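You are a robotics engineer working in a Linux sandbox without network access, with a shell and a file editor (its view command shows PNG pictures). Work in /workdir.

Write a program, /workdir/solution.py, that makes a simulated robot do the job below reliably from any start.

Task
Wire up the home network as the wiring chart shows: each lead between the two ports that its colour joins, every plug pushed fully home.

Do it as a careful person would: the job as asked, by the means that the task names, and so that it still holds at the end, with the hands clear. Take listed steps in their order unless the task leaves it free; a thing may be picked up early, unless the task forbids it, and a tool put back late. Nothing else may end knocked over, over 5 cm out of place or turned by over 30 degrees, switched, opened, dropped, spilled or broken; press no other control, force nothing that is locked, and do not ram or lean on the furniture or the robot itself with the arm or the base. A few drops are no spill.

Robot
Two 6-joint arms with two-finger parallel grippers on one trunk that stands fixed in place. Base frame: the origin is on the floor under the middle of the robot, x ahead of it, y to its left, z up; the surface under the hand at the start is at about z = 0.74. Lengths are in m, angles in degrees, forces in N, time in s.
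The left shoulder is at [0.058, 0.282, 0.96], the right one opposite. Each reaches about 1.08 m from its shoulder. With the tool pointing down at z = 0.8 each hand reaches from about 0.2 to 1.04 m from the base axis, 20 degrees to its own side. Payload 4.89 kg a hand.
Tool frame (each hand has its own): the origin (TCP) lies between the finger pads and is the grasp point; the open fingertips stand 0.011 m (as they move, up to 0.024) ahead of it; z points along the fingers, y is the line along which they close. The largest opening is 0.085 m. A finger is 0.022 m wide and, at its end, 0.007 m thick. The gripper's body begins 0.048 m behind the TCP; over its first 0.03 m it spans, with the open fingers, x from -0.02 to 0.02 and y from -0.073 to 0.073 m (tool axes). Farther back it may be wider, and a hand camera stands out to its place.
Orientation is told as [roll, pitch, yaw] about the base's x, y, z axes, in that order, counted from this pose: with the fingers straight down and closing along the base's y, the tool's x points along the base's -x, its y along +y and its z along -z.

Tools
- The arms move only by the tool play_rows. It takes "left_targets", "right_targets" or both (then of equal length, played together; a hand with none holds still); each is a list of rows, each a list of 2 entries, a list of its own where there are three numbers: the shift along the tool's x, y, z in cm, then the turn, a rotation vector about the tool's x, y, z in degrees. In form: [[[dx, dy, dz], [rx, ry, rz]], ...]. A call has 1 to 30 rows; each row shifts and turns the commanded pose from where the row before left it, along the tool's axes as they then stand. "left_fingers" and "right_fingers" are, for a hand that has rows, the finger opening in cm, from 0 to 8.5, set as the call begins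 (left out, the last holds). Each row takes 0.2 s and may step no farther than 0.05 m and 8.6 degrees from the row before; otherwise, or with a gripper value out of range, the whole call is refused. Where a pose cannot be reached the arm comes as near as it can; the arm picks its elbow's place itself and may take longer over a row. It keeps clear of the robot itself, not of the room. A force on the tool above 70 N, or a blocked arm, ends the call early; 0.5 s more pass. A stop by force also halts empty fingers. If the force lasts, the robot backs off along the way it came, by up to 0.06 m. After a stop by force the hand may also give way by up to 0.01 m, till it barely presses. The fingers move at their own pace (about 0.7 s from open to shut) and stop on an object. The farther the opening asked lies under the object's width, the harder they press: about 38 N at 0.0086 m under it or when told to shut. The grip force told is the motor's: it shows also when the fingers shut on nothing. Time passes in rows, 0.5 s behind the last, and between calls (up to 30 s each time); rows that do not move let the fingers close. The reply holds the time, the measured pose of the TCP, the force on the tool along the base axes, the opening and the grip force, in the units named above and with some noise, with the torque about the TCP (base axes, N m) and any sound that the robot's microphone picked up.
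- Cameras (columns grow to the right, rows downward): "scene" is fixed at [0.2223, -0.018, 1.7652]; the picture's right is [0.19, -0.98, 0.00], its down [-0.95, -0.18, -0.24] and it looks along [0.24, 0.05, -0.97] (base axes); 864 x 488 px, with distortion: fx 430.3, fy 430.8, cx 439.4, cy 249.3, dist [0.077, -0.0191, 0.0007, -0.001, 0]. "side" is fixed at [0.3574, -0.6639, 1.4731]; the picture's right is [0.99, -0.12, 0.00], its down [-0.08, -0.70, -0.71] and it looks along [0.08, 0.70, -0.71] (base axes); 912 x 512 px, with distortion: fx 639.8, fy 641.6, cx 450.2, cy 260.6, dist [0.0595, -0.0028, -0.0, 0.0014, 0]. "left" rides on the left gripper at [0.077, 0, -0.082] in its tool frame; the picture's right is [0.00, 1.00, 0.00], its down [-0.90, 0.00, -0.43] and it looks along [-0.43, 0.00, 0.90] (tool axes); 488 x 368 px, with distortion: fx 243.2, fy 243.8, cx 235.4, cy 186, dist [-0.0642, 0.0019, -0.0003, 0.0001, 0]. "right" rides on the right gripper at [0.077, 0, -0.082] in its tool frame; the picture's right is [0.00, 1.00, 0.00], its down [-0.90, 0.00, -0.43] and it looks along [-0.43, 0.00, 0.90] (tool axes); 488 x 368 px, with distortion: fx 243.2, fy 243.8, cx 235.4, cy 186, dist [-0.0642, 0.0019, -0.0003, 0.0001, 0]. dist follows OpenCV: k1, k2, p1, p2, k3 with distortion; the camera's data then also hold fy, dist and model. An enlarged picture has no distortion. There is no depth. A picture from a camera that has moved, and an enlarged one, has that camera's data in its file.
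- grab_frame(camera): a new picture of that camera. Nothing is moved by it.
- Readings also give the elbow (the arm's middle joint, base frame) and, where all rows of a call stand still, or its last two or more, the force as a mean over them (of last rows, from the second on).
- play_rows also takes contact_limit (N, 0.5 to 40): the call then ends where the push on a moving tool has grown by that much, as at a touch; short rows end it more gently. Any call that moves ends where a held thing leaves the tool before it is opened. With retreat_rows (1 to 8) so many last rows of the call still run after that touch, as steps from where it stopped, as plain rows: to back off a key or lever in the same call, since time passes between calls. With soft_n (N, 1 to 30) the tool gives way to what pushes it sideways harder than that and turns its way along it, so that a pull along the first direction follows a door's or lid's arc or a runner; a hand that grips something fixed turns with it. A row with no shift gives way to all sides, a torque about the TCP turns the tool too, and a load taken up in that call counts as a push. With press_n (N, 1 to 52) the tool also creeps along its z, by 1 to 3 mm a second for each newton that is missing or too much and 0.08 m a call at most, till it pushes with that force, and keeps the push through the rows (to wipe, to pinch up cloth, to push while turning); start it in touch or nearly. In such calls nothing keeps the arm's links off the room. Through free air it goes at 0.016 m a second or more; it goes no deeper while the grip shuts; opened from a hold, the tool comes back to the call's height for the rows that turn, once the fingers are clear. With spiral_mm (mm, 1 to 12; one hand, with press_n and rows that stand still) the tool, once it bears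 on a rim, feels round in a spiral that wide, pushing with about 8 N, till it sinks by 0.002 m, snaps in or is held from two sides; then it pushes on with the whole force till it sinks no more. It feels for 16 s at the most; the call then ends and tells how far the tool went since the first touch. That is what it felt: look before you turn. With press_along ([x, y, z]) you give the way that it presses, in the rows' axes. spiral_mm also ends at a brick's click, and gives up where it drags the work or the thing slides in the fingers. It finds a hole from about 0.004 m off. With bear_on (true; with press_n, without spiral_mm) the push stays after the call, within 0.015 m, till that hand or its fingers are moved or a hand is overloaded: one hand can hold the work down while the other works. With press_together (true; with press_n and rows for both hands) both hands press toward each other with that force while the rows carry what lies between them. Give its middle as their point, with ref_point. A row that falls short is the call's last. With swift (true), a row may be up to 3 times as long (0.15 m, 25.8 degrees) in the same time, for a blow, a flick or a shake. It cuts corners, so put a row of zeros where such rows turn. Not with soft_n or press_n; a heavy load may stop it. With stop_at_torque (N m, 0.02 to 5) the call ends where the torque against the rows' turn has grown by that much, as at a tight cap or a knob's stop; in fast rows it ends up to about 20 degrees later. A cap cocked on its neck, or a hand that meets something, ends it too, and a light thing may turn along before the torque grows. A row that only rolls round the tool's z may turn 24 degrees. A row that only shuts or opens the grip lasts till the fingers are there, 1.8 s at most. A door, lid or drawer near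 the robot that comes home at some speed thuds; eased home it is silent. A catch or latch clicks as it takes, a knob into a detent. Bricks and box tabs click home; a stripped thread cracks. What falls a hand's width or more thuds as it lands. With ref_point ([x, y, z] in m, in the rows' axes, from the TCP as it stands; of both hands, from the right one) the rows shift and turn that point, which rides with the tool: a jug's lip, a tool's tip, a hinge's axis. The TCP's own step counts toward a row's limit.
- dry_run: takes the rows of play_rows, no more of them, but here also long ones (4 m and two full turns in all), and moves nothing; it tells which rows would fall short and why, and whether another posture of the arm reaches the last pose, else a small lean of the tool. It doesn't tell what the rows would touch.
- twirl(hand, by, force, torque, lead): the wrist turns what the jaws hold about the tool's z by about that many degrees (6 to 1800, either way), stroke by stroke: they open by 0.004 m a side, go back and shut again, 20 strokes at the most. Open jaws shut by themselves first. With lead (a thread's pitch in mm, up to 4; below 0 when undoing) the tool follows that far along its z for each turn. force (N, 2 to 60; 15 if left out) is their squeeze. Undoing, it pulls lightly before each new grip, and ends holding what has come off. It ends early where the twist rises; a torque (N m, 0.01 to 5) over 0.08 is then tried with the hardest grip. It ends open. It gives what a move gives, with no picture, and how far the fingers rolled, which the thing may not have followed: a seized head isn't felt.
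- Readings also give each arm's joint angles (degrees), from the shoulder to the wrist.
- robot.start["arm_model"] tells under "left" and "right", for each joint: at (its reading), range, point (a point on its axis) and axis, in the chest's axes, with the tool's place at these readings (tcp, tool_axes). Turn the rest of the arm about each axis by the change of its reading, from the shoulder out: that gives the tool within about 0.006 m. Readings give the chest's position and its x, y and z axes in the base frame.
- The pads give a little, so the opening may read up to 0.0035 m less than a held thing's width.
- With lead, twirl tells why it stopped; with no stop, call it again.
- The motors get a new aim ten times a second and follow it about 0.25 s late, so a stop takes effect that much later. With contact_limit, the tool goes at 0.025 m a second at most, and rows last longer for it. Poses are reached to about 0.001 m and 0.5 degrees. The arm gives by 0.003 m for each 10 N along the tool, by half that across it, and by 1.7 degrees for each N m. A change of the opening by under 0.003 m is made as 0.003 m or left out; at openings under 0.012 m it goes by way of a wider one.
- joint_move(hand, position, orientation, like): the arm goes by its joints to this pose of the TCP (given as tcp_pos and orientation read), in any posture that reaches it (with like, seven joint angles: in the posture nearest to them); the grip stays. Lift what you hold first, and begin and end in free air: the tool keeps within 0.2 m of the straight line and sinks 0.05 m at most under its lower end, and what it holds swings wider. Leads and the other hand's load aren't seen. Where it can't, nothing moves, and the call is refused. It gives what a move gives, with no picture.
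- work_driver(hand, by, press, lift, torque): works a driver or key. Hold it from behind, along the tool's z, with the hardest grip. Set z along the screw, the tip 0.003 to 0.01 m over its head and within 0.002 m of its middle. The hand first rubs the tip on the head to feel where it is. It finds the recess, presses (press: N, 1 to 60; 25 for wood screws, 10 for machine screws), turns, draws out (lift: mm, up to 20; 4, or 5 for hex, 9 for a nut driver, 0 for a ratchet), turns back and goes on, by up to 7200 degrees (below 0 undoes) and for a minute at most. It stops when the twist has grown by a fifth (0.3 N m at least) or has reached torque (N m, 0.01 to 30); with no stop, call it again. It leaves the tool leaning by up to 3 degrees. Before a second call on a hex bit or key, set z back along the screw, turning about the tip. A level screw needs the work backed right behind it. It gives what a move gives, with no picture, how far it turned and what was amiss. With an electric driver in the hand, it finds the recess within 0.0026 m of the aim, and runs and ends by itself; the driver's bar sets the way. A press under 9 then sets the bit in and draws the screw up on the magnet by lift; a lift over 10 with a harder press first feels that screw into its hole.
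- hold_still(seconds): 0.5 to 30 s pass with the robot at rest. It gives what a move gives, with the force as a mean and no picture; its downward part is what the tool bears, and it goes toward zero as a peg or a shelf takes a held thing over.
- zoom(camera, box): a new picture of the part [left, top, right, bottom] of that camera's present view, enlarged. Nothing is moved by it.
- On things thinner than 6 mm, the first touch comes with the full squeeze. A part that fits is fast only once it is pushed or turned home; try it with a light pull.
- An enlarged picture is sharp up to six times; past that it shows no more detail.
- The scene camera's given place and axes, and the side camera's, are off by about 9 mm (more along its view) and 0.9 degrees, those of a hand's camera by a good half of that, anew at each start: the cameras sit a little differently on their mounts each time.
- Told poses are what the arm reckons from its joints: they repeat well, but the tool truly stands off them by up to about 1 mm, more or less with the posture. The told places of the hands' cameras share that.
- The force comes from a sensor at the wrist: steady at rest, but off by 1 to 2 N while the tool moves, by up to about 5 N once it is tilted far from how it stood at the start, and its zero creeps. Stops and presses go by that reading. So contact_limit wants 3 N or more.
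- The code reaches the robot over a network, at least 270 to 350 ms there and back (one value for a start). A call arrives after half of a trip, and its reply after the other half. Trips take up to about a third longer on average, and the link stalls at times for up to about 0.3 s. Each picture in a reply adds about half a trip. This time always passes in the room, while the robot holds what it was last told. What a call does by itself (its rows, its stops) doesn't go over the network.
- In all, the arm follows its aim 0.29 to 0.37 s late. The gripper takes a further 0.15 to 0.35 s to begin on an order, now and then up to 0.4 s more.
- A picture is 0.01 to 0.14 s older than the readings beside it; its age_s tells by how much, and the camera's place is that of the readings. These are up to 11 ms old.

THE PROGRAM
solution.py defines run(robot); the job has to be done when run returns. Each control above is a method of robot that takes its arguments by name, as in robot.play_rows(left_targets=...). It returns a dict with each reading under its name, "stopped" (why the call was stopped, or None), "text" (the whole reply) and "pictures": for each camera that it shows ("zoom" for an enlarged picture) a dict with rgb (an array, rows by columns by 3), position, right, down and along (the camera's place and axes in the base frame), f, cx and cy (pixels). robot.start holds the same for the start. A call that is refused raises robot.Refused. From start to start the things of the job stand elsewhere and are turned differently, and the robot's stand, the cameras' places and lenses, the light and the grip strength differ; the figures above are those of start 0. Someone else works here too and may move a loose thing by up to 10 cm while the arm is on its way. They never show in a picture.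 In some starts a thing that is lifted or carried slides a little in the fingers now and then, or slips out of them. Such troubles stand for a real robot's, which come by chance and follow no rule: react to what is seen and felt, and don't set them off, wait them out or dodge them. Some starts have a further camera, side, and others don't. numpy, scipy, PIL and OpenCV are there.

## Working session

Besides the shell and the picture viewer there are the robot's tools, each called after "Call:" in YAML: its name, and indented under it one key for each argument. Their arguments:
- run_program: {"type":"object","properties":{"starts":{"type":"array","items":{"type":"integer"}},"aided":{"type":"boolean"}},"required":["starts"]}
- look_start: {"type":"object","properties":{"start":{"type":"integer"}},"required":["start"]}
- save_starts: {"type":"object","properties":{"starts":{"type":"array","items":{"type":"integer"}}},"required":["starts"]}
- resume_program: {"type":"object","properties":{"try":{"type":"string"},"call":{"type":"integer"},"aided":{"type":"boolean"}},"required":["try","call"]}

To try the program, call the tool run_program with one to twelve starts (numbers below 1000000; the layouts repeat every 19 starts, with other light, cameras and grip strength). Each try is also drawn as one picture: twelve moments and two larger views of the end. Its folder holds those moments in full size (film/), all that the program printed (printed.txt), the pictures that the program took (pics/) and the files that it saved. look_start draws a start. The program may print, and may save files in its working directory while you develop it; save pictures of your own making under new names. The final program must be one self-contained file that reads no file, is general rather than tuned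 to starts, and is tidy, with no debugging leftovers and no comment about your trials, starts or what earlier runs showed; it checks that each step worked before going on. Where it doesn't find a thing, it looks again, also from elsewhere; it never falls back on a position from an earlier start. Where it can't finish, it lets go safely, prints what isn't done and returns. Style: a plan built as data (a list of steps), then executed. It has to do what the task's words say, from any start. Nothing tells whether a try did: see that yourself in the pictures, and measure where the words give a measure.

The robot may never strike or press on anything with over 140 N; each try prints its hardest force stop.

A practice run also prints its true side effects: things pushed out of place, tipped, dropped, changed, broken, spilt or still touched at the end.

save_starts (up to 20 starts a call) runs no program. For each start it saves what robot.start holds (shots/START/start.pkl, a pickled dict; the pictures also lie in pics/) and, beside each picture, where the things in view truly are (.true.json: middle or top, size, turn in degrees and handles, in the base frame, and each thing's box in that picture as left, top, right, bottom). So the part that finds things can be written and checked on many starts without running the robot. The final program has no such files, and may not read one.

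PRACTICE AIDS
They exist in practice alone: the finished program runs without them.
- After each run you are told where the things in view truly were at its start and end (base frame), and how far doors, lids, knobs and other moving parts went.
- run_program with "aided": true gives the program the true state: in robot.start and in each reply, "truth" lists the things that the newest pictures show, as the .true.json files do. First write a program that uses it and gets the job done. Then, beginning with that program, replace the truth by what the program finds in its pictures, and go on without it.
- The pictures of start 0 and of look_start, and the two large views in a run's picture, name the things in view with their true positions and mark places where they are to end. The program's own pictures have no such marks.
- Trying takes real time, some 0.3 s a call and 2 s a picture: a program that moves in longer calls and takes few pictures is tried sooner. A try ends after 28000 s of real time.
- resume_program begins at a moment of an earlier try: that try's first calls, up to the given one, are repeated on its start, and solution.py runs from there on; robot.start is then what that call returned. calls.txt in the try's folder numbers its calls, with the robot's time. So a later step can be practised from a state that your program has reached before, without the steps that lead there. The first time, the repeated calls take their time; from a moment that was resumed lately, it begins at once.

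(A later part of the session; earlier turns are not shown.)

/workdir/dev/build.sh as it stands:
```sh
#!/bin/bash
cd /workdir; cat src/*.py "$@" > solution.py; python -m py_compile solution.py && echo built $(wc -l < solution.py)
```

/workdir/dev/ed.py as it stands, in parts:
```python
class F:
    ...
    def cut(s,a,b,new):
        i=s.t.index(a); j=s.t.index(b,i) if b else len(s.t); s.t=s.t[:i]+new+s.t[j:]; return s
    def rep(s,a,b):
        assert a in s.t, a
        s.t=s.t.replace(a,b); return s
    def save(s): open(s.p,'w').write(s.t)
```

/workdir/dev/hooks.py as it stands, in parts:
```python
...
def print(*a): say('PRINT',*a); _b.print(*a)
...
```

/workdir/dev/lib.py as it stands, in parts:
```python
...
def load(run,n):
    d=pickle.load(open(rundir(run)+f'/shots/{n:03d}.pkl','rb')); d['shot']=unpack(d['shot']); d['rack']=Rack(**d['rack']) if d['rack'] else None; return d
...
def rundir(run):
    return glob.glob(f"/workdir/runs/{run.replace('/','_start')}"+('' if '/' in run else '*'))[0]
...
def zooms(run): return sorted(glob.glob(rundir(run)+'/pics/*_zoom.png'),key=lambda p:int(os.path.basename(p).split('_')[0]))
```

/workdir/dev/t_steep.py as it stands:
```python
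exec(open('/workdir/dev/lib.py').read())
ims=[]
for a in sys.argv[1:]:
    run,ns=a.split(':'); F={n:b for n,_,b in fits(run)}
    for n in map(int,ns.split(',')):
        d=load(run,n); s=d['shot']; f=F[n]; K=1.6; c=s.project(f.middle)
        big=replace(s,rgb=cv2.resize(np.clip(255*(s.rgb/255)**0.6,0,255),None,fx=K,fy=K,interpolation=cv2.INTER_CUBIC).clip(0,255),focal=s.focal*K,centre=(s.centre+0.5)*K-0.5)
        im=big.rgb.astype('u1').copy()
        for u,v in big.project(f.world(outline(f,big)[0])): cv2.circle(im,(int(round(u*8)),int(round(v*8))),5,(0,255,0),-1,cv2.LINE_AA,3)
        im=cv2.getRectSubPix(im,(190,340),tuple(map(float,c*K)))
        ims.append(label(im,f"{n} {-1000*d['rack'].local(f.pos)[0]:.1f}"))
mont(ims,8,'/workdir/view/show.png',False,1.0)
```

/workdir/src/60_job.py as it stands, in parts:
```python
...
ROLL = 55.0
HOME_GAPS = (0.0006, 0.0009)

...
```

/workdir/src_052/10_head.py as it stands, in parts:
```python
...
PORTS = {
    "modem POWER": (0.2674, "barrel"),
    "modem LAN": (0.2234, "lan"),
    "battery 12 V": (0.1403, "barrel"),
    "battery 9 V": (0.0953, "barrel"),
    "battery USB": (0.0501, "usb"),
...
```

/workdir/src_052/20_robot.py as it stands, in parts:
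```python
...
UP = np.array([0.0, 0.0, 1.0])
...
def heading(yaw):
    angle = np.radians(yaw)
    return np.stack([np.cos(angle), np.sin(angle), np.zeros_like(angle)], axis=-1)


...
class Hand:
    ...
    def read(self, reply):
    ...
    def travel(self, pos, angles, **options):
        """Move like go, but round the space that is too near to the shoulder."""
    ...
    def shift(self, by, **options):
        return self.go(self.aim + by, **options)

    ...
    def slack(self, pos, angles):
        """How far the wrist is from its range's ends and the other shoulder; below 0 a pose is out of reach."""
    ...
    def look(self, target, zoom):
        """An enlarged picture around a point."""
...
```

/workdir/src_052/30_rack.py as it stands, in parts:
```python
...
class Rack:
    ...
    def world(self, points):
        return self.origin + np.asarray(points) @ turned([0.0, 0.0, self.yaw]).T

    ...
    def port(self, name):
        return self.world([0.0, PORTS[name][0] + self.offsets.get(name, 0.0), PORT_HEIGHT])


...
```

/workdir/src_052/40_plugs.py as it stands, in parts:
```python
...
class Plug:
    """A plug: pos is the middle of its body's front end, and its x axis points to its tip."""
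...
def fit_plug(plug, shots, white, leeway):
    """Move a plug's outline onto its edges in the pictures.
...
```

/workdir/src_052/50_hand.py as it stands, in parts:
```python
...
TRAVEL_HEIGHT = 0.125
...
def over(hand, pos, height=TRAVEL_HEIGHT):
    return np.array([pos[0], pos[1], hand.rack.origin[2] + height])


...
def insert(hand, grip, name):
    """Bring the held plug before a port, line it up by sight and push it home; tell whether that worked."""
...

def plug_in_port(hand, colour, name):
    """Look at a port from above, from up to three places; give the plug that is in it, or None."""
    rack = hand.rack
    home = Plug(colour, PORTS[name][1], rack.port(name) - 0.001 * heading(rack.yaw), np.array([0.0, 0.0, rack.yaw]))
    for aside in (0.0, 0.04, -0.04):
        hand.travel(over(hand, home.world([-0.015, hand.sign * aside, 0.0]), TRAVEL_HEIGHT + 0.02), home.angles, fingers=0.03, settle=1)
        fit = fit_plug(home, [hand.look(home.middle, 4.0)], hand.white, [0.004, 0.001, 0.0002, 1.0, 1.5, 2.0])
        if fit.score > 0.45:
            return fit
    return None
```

View /workdir/view/show.png

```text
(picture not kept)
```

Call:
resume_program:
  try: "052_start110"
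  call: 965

```text
start 110: the program ran to its end; ended at 2329 s after 50 calls; force stops 0; side effects: none; picture: runs/057_start110/film.png
truly, at the start (base frame, m): black lead middle [0.586, 0.134, 0.742]; black plug middle [0.581, 0.275, 0.746], turned -6.0 degrees; black plug middle [0.621, 0.271, 0.746], turned -6.0 degrees; red lead middle [0.369, 0.016, 0.742]; red plug middle [0.384, -0.125, 0.746], turned -166.0 degrees; red plug middle [0.423, -0.114, 0.746], turned -166.0 degrees; white lead middle [0.392, 0.174, 0.744]; white plug middle [0.409, 0.314, 0.745], turned -14.0 degrees; white plug middle [0.447, 0.304, 0.746], turned -13.0 degrees; blue lead middle [0.638, 0.023, 0.742]; blue plug middle [0.617, -0.119, 0.746], turned 180.0 degrees; blue plug middle [0.657, -0.119, 0.746], turned 180.0 degrees; yellow lead middle [0.606, 0.224, 0.744]; yellow plug middle [0.573, 0.362, 0.746], turned 2.0 degrees; yellow plug middle [0.613, 0.364, 0.746], turned 2.0 degrees; spacer middle [0.448, -0.291, 0.746], turned 90.0 degrees
truly, at the end (base frame, m): black lead middle [0.559, 0.254, 0.761]; black plug middle [0.695, 0.327, 0.785], turned -90.0 degrees; black plug middle [0.695, 0.2, 0.786], turned -90.0 degrees; red lead middle [0.566, 0.092, 0.765]; red plug middle [0.695, 0.155, 0.786], turned -90.0 degrees; red plug middle [0.695, 0.035, 0.786], turned -91.0 degrees; white lead middle [0.612, -0.038, 0.778]; white plug middle [0.694, 0.11, 0.786], turned -89.0 degrees; white plug middle [0.695, -0.17, 0.786], turned -91.0 degrees; blue lead middle [0.606, 0.136, 0.767]; blue plug middle [0.696, 0.283, 0.786], turned -88.0 degrees; blue plug middle [0.696, -0.008, 0.786], turned -91.0 degrees; yellow lead middle [0.594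, -0.1, 0.765]; yellow plug middle [0.696, -0.212, 0.786], turned 90.0 degrees; yellow plug middle [0.696, -0.052, 0.786], turned -90.0 degrees; wiring chart middle [0.939, 0.065, 0.948], turned -90.0 degrees
modem POWER +1.09/0.57 -0.56/0.71 +0.76/0.57
modem LAN +0.31/0.83 +0.20/0.90 +0.38/0.96
battery 12 V -1.93/0.60 -0.83/0.72 -0.09/0.75
battery 9 V -0.07/0.86 -0.43/0.89 +0.04/0.92
battery USB -0.31/0.91 -0.17/0.87 -0.05/0.79
router POWER -0.17/0.98 -0.42/1.00 -0.27/1.00
router WAN -0.49/0.82 -0.50/0.96 -0.10/0.98
router LAN 1 -1.01/0.94 -0.55/0.98 -0.30/0.98
```

```bash
cd /workdir && python dev/t_steep.py 057/110:1,2,3,6,7,8,9,15
```

```text
(no output)
```

View /workdir/view/show.png

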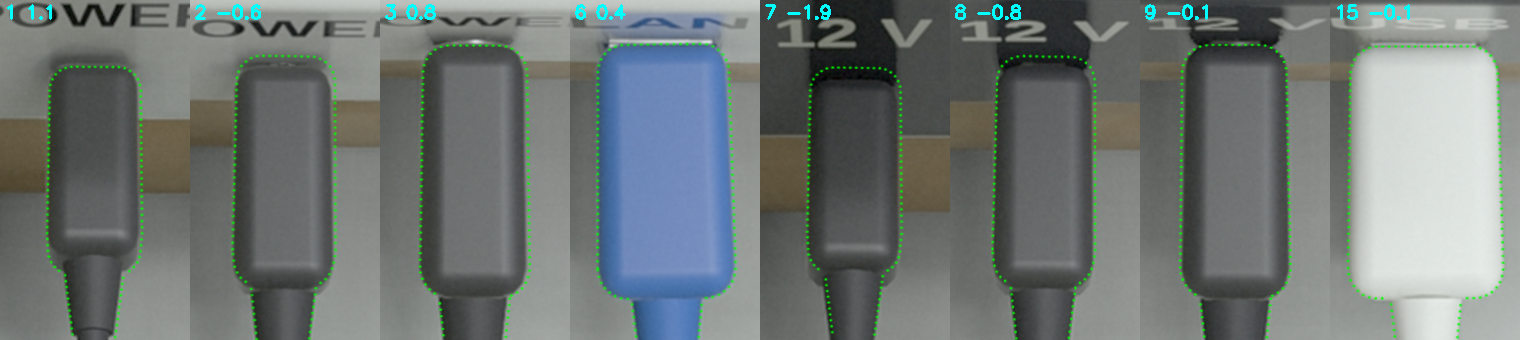

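```bash
cd /workdir && python - <<'E'
import json,glob
for d in sorted(glob.glob('shots/*/pics/000_scene.true.json'))[:40]:
    t=json.load(open(d)); t=t if isinstance(t,list) else t.get('things',t)
    for x in t:
        if 'chart' in x['name']: print(d.split('/')[1],{k:v for k,v in x.items() if k in('centre','size','tilt','yaw')},end=' | ')
    r=[x for x in t if 'router' in x['name']]
    print([ (x['centre'],x['size']) for x in r][:1])
E
```

```text
0 {'centre': [0.839, 0.015, 0.948], 'size': [0.42, 0.193, 0.265], 'yaw': -90.0, 'tilt': 0} | []
[]
[]
[]
12 {'centre': [0.841, 0.072, 0.948], 'size': [0.42, 0.193, 0.265], 'yaw': -89.0, 'tilt': 0} | []
13 {'centre': [0.789, -0.041, 0.948], 'size': [0.42, 0.193, 0.265], 'yaw': -91.0, 'tilt': 0} | []
[]
[]
[]
17 {'centre': [0.839, 0.065, 0.948], 'size': [0.42, 0.193, 0.265], 'yaw': -90.0, 'tilt': 0} | []
18 {'centre': [0.791, 0.071, 0.948], 'size': [0.42, 0.193, 0.265], 'yaw': -89.0, 'tilt': 0} | []
[]
3 {'centre': [0.79, 0.063, 0.948], 'size': [0.42, 0.193, 0.265], 'yaw': -92.0, 'tilt': 0} | []
[]
45 {'centre': [0.841, 0.014, 0.948], 'size': [0.42, 0.193, 0.265], 'yaw': -90.0, 'tilt': 0} | []
[]
[]
[]
[]
9 {'centre': [0.834, -0.038, 0.948], 'size': [0.42, 0.193, 0.265], 'yaw': -91.0, 'tilt': 0} | []
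```

View /workdir/start0/pics/000_side.png

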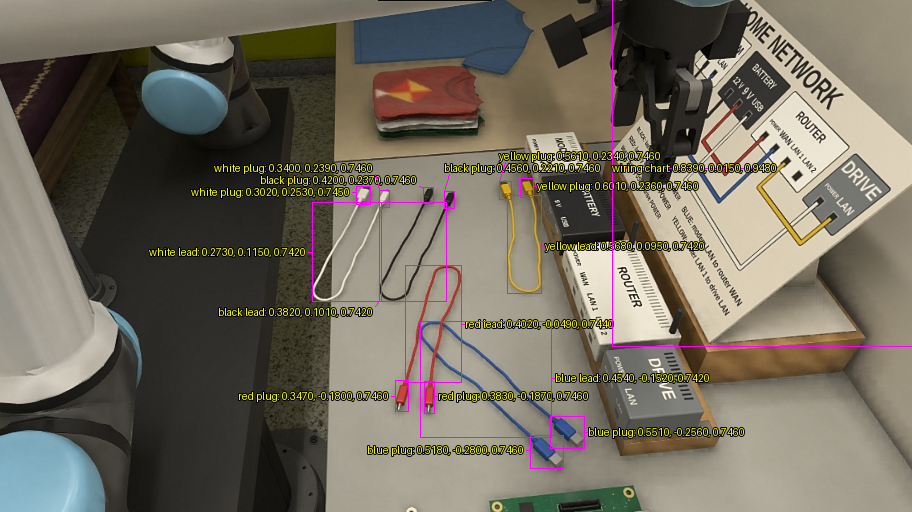

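```bash
cd /workdir && python - <<'E'
import sys; sys.path.insert(0,'dev')
from ed import F
f=F('src/50_hand.py')
f.cut('def plug_in_port(hand, colour, name):',None,'''def plug_in_port(hand, colour, name):
    """Look for the plug in a port from up to three places, then measure it from straight above; give it, or None."""
    rack, leeway = hand.rack, [0.004, 0.001, 0.0002, 1.0, 1.5, 2.0]
    home = Plug(colour, PORTS[name][1], rack.port(name) - 0.001 * heading(rack.yaw), np.array([0.0, 0.0, rack.yaw]))
    for aside in (0.0, 0.04, -0.04):
        hand.travel(over(hand, home.world([-0.015, hand.sign * aside, 0.0]), TRAVEL_HEIGHT + 0.02), home.angles, fingers=0.03, settle=1)
        slanting = fit_plug(home, [hand.look(home.middle, 4.0)], hand.white, leeway)
        if slanting.score > 0.45:
            ahead = min(0.066, hand.slack(hand.pos, hand.angles) - 0.008)
            hand.shift(ahead * heading(rack.yaw) + 0.01 * UP, settle=1, contact_limit=6.0)
            steep = fit_plug(home, [hand.look(home.middle, 4.0)], hand.white, leeway)
            return steep if steep.score > 0.45 else slanting
    return None
''')
f.save()
f=F('src/60_job.py')
f.rep("HOME_GAPS = (0.0006, 0.0009)","HOME_GAPS = (0.0009, 0.0012)")
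f.save()
E
sed -n '/def secure/,/does not go home/p' src/60_job.py; sed -n '/^def push_home/,/return snapped/p' src/50_hand.py | head -5; grep -h "push dy" runs/0[45][0-9]_*/out.txt | awk '{print $NF, $(NF-1), $(NF-2), $(NF-3)}' | tail -12
```

```text
    def secure(self, colour, name):
        """Look whether a port has its plug; push that again if it stands out, or else plug it in afresh.

        A plug that has been plugged in afresh twice is judged by the looser measure.
        """
        hand = self.hand_for(name=name)
        for look in range(3):
            plug, spent = plug_in_port(hand, colour, name), self.replugged.count(name) == 2
            if plug is None:
                self.seated.discard(name)
                self.pushed_at.discard(name)
                return False
            if name in self.seated and -hand.rack.local(plug.pos)[0] < HOME_GAPS[spent]:
                return True
            self.seated.add(name)
            self.pushes += 1
            if look == 1 and not spent:
                self.replugged.append(name)
                plug_afresh(hand, plug, name)
            else:
                press_again(hand, plug, name)
        raise Setback("the plug does not go home")
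def push_home(hand, grip, port):
    """Push the held plug into a port till it goes no farther; tell whether it snapped in."""
    inward, tip = heading(hand.rack.yaw), TIPS[grip.plug.kind][0]
    idle, snapped, push = hand.force @ inward, False, 0.0
    gap = (port - grip.plug_in(hand).pos) @ inward
0.4:2 0.2:38 0.4:24 2.0:15
-0.0:1 -0.0:30 -0.0:18 2.7:12
-0.7:2 -0.6:36 -0.5:25 -0.4:14
-1.0:4 -0.9:36 -0.8:25 3.2:24
-1.7:1 -1.6:36 -1.5:25 -0.6:15
-2.2:2 -2.1:33 -2.1:21 -0.2:14
-0.2:6 -0.3:30 -0.3:17 2.0:10
2.1:2 2.1:37 2.1:25 6.5:27
-0.0:1 -0.0:26 -0.0:14 3.9:14
-0.9:2 -1.0:37 -0.9:25 0.0:14
-0.3:2 -0.3:35 -0.2:24 0.3:15
-1.1:4 -1.0:26 -0.9:14 3.6:14
```

```bash
cd /workdir && python - <<'E'
exec(open('/workdir/dev/lib.py').read())
run='052/113'; Z=zooms(run); calls=[l.split() for l in open(rundir(run)+'/calls.txt')]
zc=[int(c[0]) for c in calls if c[-1]=='zoom']; T={int(c[0]):float(c[1]) for c in calls}
out=[]
for i,(p,c) in enumerate(zip(Z,zc)):
    m=json.load(open(p[:-4]+'.json')); z=m['f']/243.2; nxt=zc[i+1] if i+1<len(zc) else c
    if i>20 and m['position'][2]<1.0 and (z>3.5 or (z<2.65 and m['position'][2]<0.93)):
        out.append(f"{'C' if z>3.5 else 'g'}{c}(y{m['position'][1]:.2f},+{nxt-c})")
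print(' '.join(out))
E
```

```text
g156(y-0.05,+15) C171(y-0.05,+3) g276(y-0.21,+14) C290(y-0.21,+3) g318(y0.33,+13) C331(y0.33,+3) g351(y0.20,+14) C365(y0.20,+3) g428(y-0.01,+14) C442(y-0.01,+3) g461(y0.28,+14) C475(y0.29,+3) g503(y0.11,+13) C516(y0.11,+3) g560(y-0.17,+13) C573(y-0.17,+3) g597(y0.03,+14) C611(y0.03,+3) g630(y0.15,+14) C644(y0.15,+7) C651(y0.33,+2) C653(y0.28,+2) C655(y0.20,+2) C657(y0.16,+2) C659(y0.11,+2) C661(y0.04,+2) C663(y-0.01,+2) C665(y-0.05,+2) C667(y-0.17,+2) C669(y-0.21,+0)
```

```bash
cd /workdir && python - <<'E'
calls=[l.split() for l in open('/workdir/runs/052_start113/calls.txt')]; T={int(c[0]):float(c[1]) for c in calls}
for a,n in ((156,15),(276,14),(318,13),(351,14),(428,14),(461,14),(503,13),(560,13),(597,14),(630,14)):
    print(a,' '.join(f"{T[k]-T[k-1]:.1f}" for k in range(a+1,a+n)))
E
cat runs/052_start113/printed.txt | head
```

```text
156 2.0 1.4 1.1 1.8 1.1 4.7 1.7 1.8 1.8 1.7 1.2 2.2 3.4 2.0
276 2.0 1.5 1.1 1.8 1.8 1.7 1.8 1.8 1.7 1.2 2.6 3.4 1.9
318 2.2 1.3 1.4 1.8 1.7 1.8 1.8 1.7 1.2 2.2 3.4 1.3
351 1.9 1.4 1.2 1.8 1.7 1.8 1.8 1.7 1.8 1.2 2.2 3.3 2.0
428 2.0 1.4 1.4 1.8 1.7 1.8 1.8 1.8 1.7 1.2 2.2 3.3 2.0
461 2.0 1.4 1.4 1.7 1.8 1.8 1.7 1.8 1.8 1.2 2.2 3.4 1.4
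503 2.0 1.3 1.4 1.8 1.7 1.8 1.8 1.7 1.2 2.2 3.3 1.4
560 1.9 1.7 1.2 1.8 1.8 1.7 1.8 1.7 1.2 2.2 3.4 1.3
597 2.0 1.3 1.2 1.8 1.8 1.8 1.7 1.8 1.8 1.3 2.2 3.4 2.0
630 2.2 1.3 1.2 1.8 1.8 1.8 1.8 1.7 1.8 1.2 2.3 3.4 1.4
All five leads are wired as the chart shows.
```

```bash
cd /workdir && cat > solution.py <<'E'
def run(robot):
    print({k: robot.start.get(k) for k in ("t", "stopped", "heard", "left_tcp_pos", "left_ft_force", "right_ft_force")})
E
```

```text
(no output)
```

Call:
resume_program:
  try: "052_start113"
  call: 171

```text
start 113: the program ran to its end; ended at 414 s after 0 calls; force stops 1, the hardest at 70 N; side effects: none; picture: runs/058_start113/film.png
truly, at the start (base frame, m): black lead middle [0.468, 0.174, 0.744]; black plug middle [0.376, 0.282, 0.746], turned 32.0 degrees; black plug middle [0.41, 0.303, 0.746], turned 32.0 degrees; red lead middle [0.234, -0.029, 0.742]; red plug middle [0.259, -0.167, 0.746], turned -162.0 degrees; red plug middle [0.298, -0.156, 0.746], turned -160.0 degrees; white lead middle [0.286, 0.107, 0.742]; white plug middle [0.291, 0.248, 0.745], turned -11.0 degrees; white plug middle [0.33, 0.24, 0.746], turned -11.0 degrees; blue lead middle [0.474, 0.026, 0.742]; blue plug middle [0.442, -0.114, 0.746], turned 175.0 degrees; blue plug middle [0.482, -0.118, 0.746], turned 175.0 degrees; yellow lead middle [0.53, 0.124, 0.745]; yellow plug middle [0.499, 0.252, 0.746], turned 23.0 degrees; yellow plug middle [0.535, 0.269, 0.746], turned 24.0 degrees; wiring chart middle [0.791, 0.071, 0.948], turned -89.0 degrees
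truly, at the end (base frame, m): black lead middle [0.469, 0.209, 0.744]; black plug middle [0.374, 0.285, 0.746], turned 20.0 degrees; black plug middle [0.411, 0.359, 0.746], turned 25.0 degrees; red lead middle [0.234, -0.029, 0.742]; red plug middle [0.259, -0.167, 0.746], turned -162.0 degrees; red plug middle [0.298, -0.156, 0.746], turned -160.0 degrees; white lead middle [0.286, 0.107, 0.742]; white plug middle [0.291, 0.248, 0.745], turned -11.0 degrees; white plug middle [0.33, 0.24, 0.746], turned -11.0 degrees; blue lead middle [0.474, 0.026, 0.742]; blue plug middle [0.442, -0.114, 0.746], turned 175.0 degrees; blue plug middle [0.482, -0.118, 0.746], turned 175.0 degrees; yellow lead middle [0.495, 0.063, 0.76]; yellow plug middle [0.546, -0.052, 0.786], turned -90.0 degrees; yellow plug middle [0.535, 0.267, 0.746], turned 8.0 degrees; wiring chart middle [0.791, 0.071, 0.948], turned -89.0 degrees
{'t': 414.0, 'stopped': None, 'heard': None, 'left_tcp_pos': [0.542, -0.0517, 0.8846], 'left_ft_force': [-0.3, 0.4, -0.6], 'right_ft_force': [-0.5, -0.2, -0.1]}
```

```bash
cd /workdir && dev/build.sh
```

```text
built 1684
```

```bash
cd /workdir && cat > solution.py <<'E'
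def run(robot):
    print({k: robot.start.get(k) for k in ("t", "stopped", "heard", "left_tcp_pos", "left_ft_force", "right_ft_force")})
E
```

```text
(no output)
```

Call:
resume_program:
  try: "052_start113"
  call: 160

```text
start 113: the program ran to its end; ended at 392 s after 0 calls; force stops 1, the hardest at 70 N; side effects: net yellow lead a is still touched; picture: runs/059_start113/film.png
truly, at the start (base frame, m): black lead middle [0.468, 0.174, 0.744]; black plug middle [0.376, 0.282, 0.746], turned 32.0 degrees; black plug middle [0.41, 0.303, 0.746], turned 32.0 degrees; red lead middle [0.234, -0.029, 0.742]; red plug middle [0.259, -0.167, 0.746], turned -162.0 degrees; red plug middle [0.298, -0.156, 0.746], turned -160.0 degrees; white lead middle [0.286, 0.107, 0.742]; white plug middle [0.291, 0.248, 0.745], turned -11.0 degrees; white plug middle [0.33, 0.24, 0.746], turned -11.0 degrees; blue lead middle [0.474, 0.026, 0.742]; blue plug middle [0.442, -0.114, 0.746], turned 175.0 degrees; blue plug middle [0.482, -0.118, 0.746], turned 175.0 degrees; yellow lead middle [0.53, 0.124, 0.745]; yellow plug middle [0.499, 0.252, 0.746], turned 23.0 degrees; yellow plug middle [0.535, 0.269, 0.746], turned 24.0 degrees; wiring chart middle [0.791, 0.071, 0.948], turned -89.0 degrees
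truly, at the end (base frame, m): black lead middle [0.469, 0.209, 0.744]; black plug middle [0.374, 0.285, 0.746], turned 20.0 degrees; black plug middle [0.411, 0.359, 0.746], turned 25.0 degrees; red lead middle [0.234, -0.029, 0.742]; red plug middle [0.259, -0.167, 0.746], turned -162.0 degrees; red plug middle [0.298, -0.156, 0.746], turned -160.0 degrees; white lead middle [0.286, 0.107, 0.742]; white plug middle [0.291, 0.248, 0.745], turned -11.0 degrees; white plug middle [0.33, 0.24, 0.746], turned -11.0 degrees; blue lead middle [0.474, 0.026, 0.742]; blue plug middle [0.442, -0.114, 0.746], turned 175.0 degrees; blue plug middle [0.482, -0.118, 0.746], turned 175.0 degrees; yellow lead middle [0.491, 0.064, 0.759]; yellow plug middle [0.533, -0.05, 0.787], turned -90.0 degrees; yellow plug middle [0.535, 0.267, 0.746], turned 9.0 degrees; wiring chart middle [0.791, 0.071, 0.948], turned -89.0 degrees
{'t': 392.1, 'stopped': None, 'heard': None, 'left_tcp_pos': [0.5318, -0.05, 0.804], 'left_ft_force': [-11.3, 2.0, 2.5], 'right_ft_force': [0.4, -0.1, -0.3]}
```

```bash
cd /workdir && dev/build.sh
```

```text
built 1684
```

```bash
cd /workdir && python - <<'E'
calls=[l.split() for l in open('/workdir/runs/052_start113/calls.txt')]; T={int(c[0]):float(c[1]) for c in calls}; T[0]=0
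print(' '.join((f"[{c[0]}z]" if c[-1]=='zoom' else f"{T[int(c[0])]-T[int(c[0])-1]:.1f}") for c in calls[:157]))
calls=[l.split() for l in open('/workdir/runs/046_start94/calls.txt')]; T={int(c[0]):float(c[1]) for c in calls}; T[0]=0
print(' '.join((f"[{c[0]}z]" if c[-1]=='zoom' else f"{T[int(c[0])]-T[int(c[0])-1]:.1f}") for c in calls[:57]))
E
python dev/groups.py 052/113 | cut -c1-200
```

```text
2.9 [2z] 3.4 [4z] 4.4 3.4 3.6 3.1 4.1 3.9 2.2 [12z] 3.6 [14z] 3.0 [16z] 2.8 [18z] 2.3 [20z] 2.8 [22z] 2.4 [24z] 2.9 [26z] 3.0 [28z] 1.8 3.6 4.0 3.4 3.3 2.2 [35z] 2.8 [37z] 3.0 [39z] 2.8 [41z] 2.4 [43z] 2.8 [45z] 2.3 [47z] 2.7 [49z] 2.9 [51z] 2.5 [53z] [54z] [55z] [56z] 11.4 [58z] [59z] [60z] [61z] 10.1 [63z] [64z] [65z] [66z] 5.8 [68z] 1.8 [70z] 5.6 4.2 3.1 1.1 6.0 4.5 8.0 2.8 [79z] [80z] [81z] [82z] 6.0 [84z] 1.7 [86z] 3.1 4.2 2.9 1.2 6.1 4.4 7.9 4.6 [95z] [96z] [97z] [98z] 6.0 [100z] 1.8 [102z] 2.8 4.8 1.7 [106z] 7.0 2.2 5.1 4.3 4.7 1.8 2.2 4.9 1.1 8.0 4.6 [118z] [119z] [120z] [121z] 6.5 [123z] 1.8 [125z] 4.9 [127z] 1.8 [129z] 1.3 5.0 1.8 2.2 2.3 4.3 2.3 4.3 7.9 3.8 [140z] [141z] [142z] [143z] 5.8 [145z] 1.8 [147z] 3.3 4.8 1.7 [151z] 3.0 5.0 13.1 3.8 [156z] 2.0
2.6 [2z] 3.1 [4z] 4.5 3.1 3.5 3.1 3.9 4.6 2.9 [12z] 2.7 [14z] 2.8 [16z] 2.6 [18z] 2.2 [20z] 2.7 [22z] 2.2 [24z] 2.7 [26z] 2.8 [28z] 1.8 3.5 3.3 4.0 3.1 2.9 [35z] 2.6 [37z] 2.9 [39z] 2.7 [41z] 2.2 [43z] 2.7 [45z] 2.2 [47z] 2.6 [49z] 2.8 [51z] 2.4 [53z] [54z] [55z] [56z] 7.6
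81:87,89; 102:107,110; 122:127,129,134; 149:154,157,159,161; 174:179,181,186,192,208; 212:217,219; 231:236,238; 250:255,257,260,262; 276:281,283,286,288; 300:311,313,317,323,338; 346:356,358,362,367,3
```

```bash
cd /workdir && cat > solution.py <<'E'
def run(robot):
    print({k: robot.start.get(k) for k in ("t", "stopped", "heard", "left_tcp_pos", "left_orientation", "left_ft_force", "right_tcp_pos", "right_ft_force")})
E
```

```text
(no output)
```

Call:
resume_program:
  try: "052_start113"
  call: 13

```text
start 113: the program ran to its end; ended at 36 s after 0 calls; force stops 0; side effects: none; picture: runs/060_start113/film.png
truly, at the start (base frame, m): black lead middle [0.468, 0.174, 0.744]; black plug middle [0.376, 0.282, 0.746], turned 32.0 degrees; black plug middle [0.41, 0.303, 0.746], turned 32.0 degrees; red lead middle [0.234, -0.029, 0.742]; red plug middle [0.259, -0.167, 0.746], turned -162.0 degrees; red plug middle [0.298, -0.156, 0.746], turned -160.0 degrees; white lead middle [0.286, 0.107, 0.742]; white plug middle [0.291, 0.248, 0.745], turned -11.0 degrees; white plug middle [0.33, 0.24, 0.746], turned -11.0 degrees; blue lead middle [0.474, 0.026, 0.742]; blue plug middle [0.442, -0.114, 0.746], turned 175.0 degrees; blue plug middle [0.482, -0.118, 0.746], turned 175.0 degrees; yellow lead middle [0.53, 0.124, 0.745]; yellow plug middle [0.499, 0.252, 0.746], turned 23.0 degrees; yellow plug middle [0.535, 0.269, 0.746], turned 24.0 degrees; wiring chart middle [0.791, 0.071, 0.948], turned -89.0 degrees
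truly, at the end (base frame, m): black lead middle [0.468, 0.174, 0.744]; black plug middle [0.376, 0.282, 0.746], turned 32.0 degrees; black plug middle [0.41, 0.303, 0.746], turned 32.0 degrees; red lead middle [0.234, -0.029, 0.742]; red plug middle [0.259, -0.167, 0.746], turned -162.0 degrees; red plug middle [0.298, -0.156, 0.746], turned -160.0 degrees; white lead middle [0.286, 0.107, 0.742]; white plug middle [0.291, 0.248, 0.745], turned -11.0 degrees; white plug middle [0.33, 0.24, 0.746], turned -11.0 degrees; blue lead middle [0.474, 0.026, 0.742]; blue plug middle [0.442, -0.114, 0.746], turned 175.0 degrees; blue plug middle [0.482, -0.118, 0.746], turned 175.0 degrees; yellow lead middle [0.53, 0.124, 0.745]; yellow plug middle [0.499, 0.252, 0.746], turned 23.0 degrees; yellow plug middle [0.535, 0.269, 0.746], turned 24.0 degrees; wiring chart middle [0.791, 0.071, 0.948], turned -89.0 degrees
{'t': 35.6, 'stopped': None, 'heard': None, 'left_tcp_pos': [-0.0197, 0.8198, 1.2202], 'left_orientation': [0.0, -0.1, 79.9], 'left_ft_force': [-0.2, 0.5, -0.1], 'right_tcp_pos': [0.5098, 0.0846, 0.9436], 'right_ft_force': [0.1, -0.6, -0.1]}
```

```bash
cd /workdir && dev/build.sh
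```

```text
built 1684
```

```bash
cd /workdir; ls; ls dev src; wc -l solution.py; ls tries 2>/dev/null | tail -20
```

```text
__pycache__
dev
pics
runs
shots
solution.py
src
src_011
src_012
src_014
src_016
src_017
src_021
src_022
src_027
src_031
src_042
src_045
src_052
start0
view
dev:
ba0.py
base.py
brief.py
build.sh
byname.py
cal0.npy
cand_rows.pkl
ed.py
ends.pkl
exp1.py
exp2.py
exp3.py
exp3a.py
exp3b.py
exp4.py
exp5.py
exp6.py
exp7.py
exp8.py
exp9.py
exp_common.py
exp_park.py
fake.py
gaps.py
groups.py
hooks.py
last.py
lib.py
log.sh
misaim.py
mkcal.py
mkres.py
mont.py
mos0.npy
plain.py
setup_only.py
show.py
solution_012.py
solution_031.py
solution_045.py
solution_046.py
solution_052.py
stack.py
state_022_45.py
state_031_66.py
state_031_77.py
state_046_115.py
state_046_150.py
state_052_110.py
state_052_169.py
surv.py
t2.py
t_96.py
t_b.py
t_black.py
t_black2.py
t_cal.py
t_cal2.py
t_cal3.py
t_cand.py
t_cand2.py
t_cand3.py
t_cand4.py
t_crowd.py
t_drift.py
t_ex.py
t_ex2.py
t_ex3.py
t_ex4.py
t_exam.py
t_fing.py
t_gap.py
t_hand.py
t_inhand.py
t_lay.py
t_order.py
t_order2.py
t_part.py
t_port.py
t_rack.py
t_steep.py
t_table.py
t_tug.py
t_twin.py
t_twin2.py
t_twin3.py
t_twin4.py
t_twin5.py
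t_white.py
t_x.py

src:
10_head.py
20_robot.py
30_rack.py
40_plugs.py
50_hand.py
60_job.py
1684 solution.py
```

```bash
cd /workdir; cat src/10_head.py src/20_robot.py
```

```text
"""Wire up the home network: five leads, ten plugs, as the wiring chart shows.

The hands find the row of devices, calibrate their cameras on its ports, and then work
through a plan of one step per port: find the plug, pick it up, push it home, check it.
Lengths are in m, angles in degrees and forces in N.
"""
import math
from contextlib import suppress
from dataclasses import dataclass, field, replace
from itertools import combinations, permutations, product

import cv2
import numpy as np
from scipy.ndimage import map_coordinates
from scipy.optimize import least_squares
from scipy.spatial.transform import Rotation

# ---------------------------------------------------------------- the job and its parts

CHART = {
    "black": ("battery 12 V", "modem POWER"),
    "red": ("battery 9 V", "router POWER"),
    "white": ("battery USB", "drive POWER"),
    "blue": ("modem LAN", "router WAN"),
    "yellow": ("router LAN 1", "drive LAN"),
}

# Each device: its left and right end along the row, its height and depth, its grey value.
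DEVICES = {
    "modem": (0.2985, 0.191, 0.071, 0.076, 0.9),
    "battery": (0.169, 0.021, 0.077, 0.086, 0.12),
    "router": (0.0035, -0.184, 0.071, 0.086, 0.9),
    "drive": (-0.2015, -0.3005, 0.080, 0.076, 0.35),
}

# Each port: its place along the row and the kind of plug that it takes.
PORTS = {
    "modem POWER": (0.2674, "barrel"),
    "modem LAN": (0.2234, "lan"),
    "battery 12 V": (0.1403, "barrel"),
    "battery 9 V": (0.0953, "barrel"),
    "battery USB": (0.0501, "usb"),
    "router POWER": (-0.0246, "barrel"),
    "router WAN": (-0.0679, "lan"),
    "router LAN 1": (-0.1118, "lan"),
    "router LAN 2": (-0.1548, "lan"),
    "drive POWER": (-0.2296, "barrel"),
    "drive LAN": (-0.2718, "lan"),
}
PORT_HEIGHT = 0.046
PORT_MARKS = {"barrel": (0.0073, 0.0073), "lan": (0.0137, 0.0100), "usb": (0.0143, 0.0068)}
TABLE_Z = 0.74

# Each kind of plug: the length, width and height of its body and of its metal tip.
BODY_LENGTH = 0.0265
BODIES = {"barrel": (BODY_LENGTH, 0.012, 0.012), "lan": (BODY_LENGTH, 0.015, 0.013), "usb": (BODY_LENGTH, 0.017, 0.010)}
TIPS = {"barrel": (0.010, 0.0055, 0.0055), "lan": (0.012, 0.0117, 0.008), "usb": (0.009, 0.012, 0.0045)}
ROUNDING = 0.003
BOOT_RADII = (0.0039, 0.0026)
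BOOT_LENGTH = 0.010
LEAD_LENGTH = 0.47

# ---------------------------------------------------------------- arms and cameras

TOOL_DOWN = np.diag([-1.0, 1.0, -1.0])
CAMERA_AT = np.array([0.077, 0.0, -0.082])
CAMERA_TILT = 25.5
FINGERTIP_SLOPE = 0.17
CAMERA_AXES = Rotation.from_euler("y", -CAMERA_TILT, degrees=True).as_matrix() @ np.array(
    [[0.0, -1.0, 0.0], [1.0, 0.0, 0.0], [0.0, 0.0, 1.0]])
UP = np.array([0.0, 0.0, 1.0])
STILL = [[0.0, 0.0, 0.0], [0.0, 0.0, 0.0]]


class Setback(Exception):
    """An action did not work; the step may be tried again."""


class DeadEnd(Setback):
    """A step has used up its moves, so that trying it again now would not help."""


def turned(angles):
    """The rotation matrix of [roll, pitch, yaw]."""
    return Rotation.from_euler("xyz", angles, degrees=True).as_matrix()


def heading(yaw):
    angle = np.radians(yaw)
    return np.stack([np.cos(angle), np.sin(angle), np.zeros_like(angle)], axis=-1)


def bearing(vector):
    return math.degrees(math.atan2(vector[1], vector[0]))


def wrapped(angle):
    return (angle + 180.0) % 360.0 - 180.0


@dataclass
class Shot:
    """A picture without distortion, and the camera that took it."""
    rgb: np.ndarray
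    origin: np.ndarray
    axes: np.ndarray
    focal: float
    centre: np.ndarray

    def remounted(self, mount):
        """The same picture with the camera shifted and turned on its mount."""
        return replace(self, origin=self.origin + self.axes @ mount[:3],
                       axes=self.axes @ Rotation.from_rotvec(mount[3:]).as_matrix())

    def without_fingers(self):
        """The part of the picture that lies above the fingertips."""
        return replace(self, rgb=self.rgb[:int(self.centre[1] + FINGERTIP_SLOPE * self.focal)])

    def project(self, points):
        local = (points - self.origin) @ self.axes
        return self.centre + self.focal * local[..., :2] / np.maximum(local[..., 2:], 1e-3)

    def holds(self, pixels, margin=1.0):
        size = np.array(self.rgb.shape[1::-1])
        return np.all((pixels > margin) & (pixels < size - 1 - margin), axis=-1)

    def sample(self, grid):
        """The colours at a grid of points, and which of them are in view."""
        pixels = self.project(grid).astype(np.float32)
        return cv2.remap(self.rgb, pixels, None, cv2.INTER_LINEAR, borderMode=cv2.BORDER_REPLICATE), self.holds(pixels)


class Hand:
    """One arm: its readings, the pose that it was last told, and its camera."""

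    def __init__(self, robot, side):
        self.robot, self.side = robot, side
        self.sign = 1.0 if side == "left" else -1.0
        self.base = np.array(robot.start["arm_model"][side]["point"][0][:2])
        self.shoulder_z = robot.start["chest position"][2]
        self.lens = robot.start["pictures"][side]
        self.mount, self.rack, self.white = np.zeros(6), None, np.ones(3)
        self.angles = np.zeros(3)
        self.read(robot.start)
        self.rest()

    def read(self, reply):
        self.pos = np.array(reply[self.side + "_tcp_pos"])
        self.angles = self.angles + wrapped(np.array(reply[self.side + "_orientation"]) - self.angles)
        self.force = np.array(reply[self.side + "_ft_force"])
        self.width = reply[self.side + "_gripper_width"]
        self.squeeze = reply[self.side + "_finger_force"]
        self.heard = str(reply.get("heard", ""))
        self.stopped = reply["stopped"]

    def rest(self):
        """Take the measured pose as the commanded one, as the robot does after a stop."""
        self.aim, self.aim_angles = self.pos.copy(), self.angles.copy()

    def reckon(self):
        """Take the measured place as the commanded one, since long moves leave the two a little apart."""
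        self.aim = self.pos.copy()

    @property
    def axes(self):
        return turned(self.angles) @ TOOL_DOWN

    def play(self, rows, fingers=None, **options):
        options[self.side + "_targets"] = rows
        if fingers is not None:
            options[self.side + "_fingers"] = 100.0 * fingers
        try:
            reply = self.robot.play_rows(**options)
        except self.robot.Refused as refusal:
            self.rest()
            raise Setback(f"a move was refused: {refusal}") from refusal
        self.angles = self.aim_angles.copy()
        self.read(reply)
        if self.stopped or "out of reach" in reply["text"]:
            self.stopped = self.stopped or "out of reach"
            self.rest()
        return not self.stopped

    def go(self, pos, angles=None, fingers=None, step=0.04, settle=0, **options):
        """Move in a straight line; tell whether the move ran to its end."""
        start = np.r_[self.aim, self.aim_angles]
        change = np.r_[pos, self.aim_angles if angles is None else angles] - start
        count = max(1, math.ceil(max(np.linalg.norm(change[:3]) / step, np.abs(change[3:]).sum() / 8.0) - 1e-6))
        poses = start + np.outer(np.minimum(np.arange(count + settle + 1) / count, 1.0), change)
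        frames = turned(poses[:, 3:]) @ TOOL_DOWN
        rows = [[(100.0 * frames[i].T @ (poses[i + 1, :3] - poses[i, :3])).tolist(),
                 Rotation.from_matrix(frames[i].T @ frames[i + 1]).as_rotvec(degrees=True).tolist()]
                for i in range(count + settle)]
        chunk = min(30, math.ceil(150.0 * count / max(abs(change[5]), 1.0)))
        for first in range(0, len(rows), chunk):
            last = min(first + chunk, len(rows))
            self.aim, self.aim_angles = poses[last, :3], poses[last, 3:]
            if not self.play(rows[first:last], fingers, **options):
                return False
        return True

    def travel(self, pos, angles, **options):
        """Move like go, but round the space that is too near to the shoulder."""
        middle, turn = (self.aim + pos) / 2, (self.aim_angles + angles) / 2
        outward = np.r_[middle[:2] - self.base, 0.0]
        if np.linalg.norm(outward) < 0.4 and self.slack(middle, turn) < 0.015:
            if not self.go(middle + 0.06 * outward / np.linalg.norm(outward), turn, **options):
                return False
        return self.go(pos, angles, **options)

    def shift(self, by, **options):
        return self.go(self.aim + by, **options)

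    def trim(self, pos, angles, lead):
        """Step on by lead towards a pose, taking out what the measured pose is off to the sides."""
        miss = pos - self.pos
        along = lead / np.linalg.norm(lead)
        lean = np.asarray(angles) - self.angles
        self.go(self.aim + miss - 0.3 * (miss - (miss @ along) * along), self.aim_angles + 0.5 * lean * (np.abs(lean) > 0.3), step=0.002)

    def grip(self, opening):
        self.play([STILL] * 4, opening)
        return self.width

    def arm_heading(self, wrist):
        offset = np.asarray(wrist)[:2] - self.base
        aside = math.asin(min(1.0, 0.134 / np.linalg.norm(offset)))
        return bearing(offset) + self.sign * math.degrees(aside)

    def slack(self, pos, angles):
        """How far the wrist is from its range's ends and the other shoulder; below 0 a pose is out of reach."""
        along = -turned(angles)[:, 2]
        wrist = pos - 0.242 * along
        facing = self.arm_heading(wrist)
        link = np.cross(along, heading(facing + 90.0))
        joint = wrist - 0.1 * link / np.linalg.norm(link)
        span = math.hypot((joint[:2] - self.base) @ heading(facing)[:2], joint[2] - self.shoulder_z)
        apart = np.linalg.norm(wrist[:2] - self.base * [1.0, -1.0])
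        return min(span - 0.17, 0.79 - span, 0.01 * (168.0 - abs(angles[2] - facing)), 0.25 * (apart - 0.21))

    def yaw_for(self, pos, yaw):
        """The tool's yaw that is nearest to this one within the wrist's range."""
        facing = self.arm_heading(pos)
        return facing + float(np.clip(wrapped(yaw - facing), -165.0, 165.0))

    def look(self, target, zoom):
        """An enlarged picture around a point."""
        lens = self.lens
        local = (self.axes @ CAMERA_AXES).T @ (target - self.pos - self.axes @ CAMERA_AT) - self.mount[:3]
        slope = local[:2] / local[2]
        middle = np.array([lens["cx"], lens["cy"]]) + lens["f"] * slope * (1.0 + lens["dist"][0] * min(slope @ slope, 1.5))
        size = np.array(lens["rgb"].shape[1::-1], float)
        half = size / (2.0 * zoom)
        middle = np.clip(middle, half, size - half)
        box = [int(round(value)) for value in (*(middle - half), *(middle + half))]
        picture = self.robot.zoom(camera=self.side, box=box)["pictures"]["zoom"]
        axes = Rotation.from_matrix(np.array([picture["right"], picture["down"], picture["along"]]).T).as_matrix()
        shot = Shot(picture["rgb"].astype(np.float32), np.array(picture["position"]), axes,
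                    picture["f"], np.array([picture["cx"], picture["cy"]]))
        return shot.remounted(self.mount)


def view_pose(target, distance, tilt, yaw, pitch=None):
    """The tool pose from which the camera sees a point, tilted from the vertical by so much."""
    angles = np.array([0.0, CAMERA_TILT - tilt if pitch is None else pitch, yaw])
    sight = math.sin(math.radians(tilt)) * heading(yaw) - math.cos(math.radians(tilt)) * UP
    return target - distance * sight - turned(angles) @ TOOL_DOWN @ CAMERA_AT, angles
```

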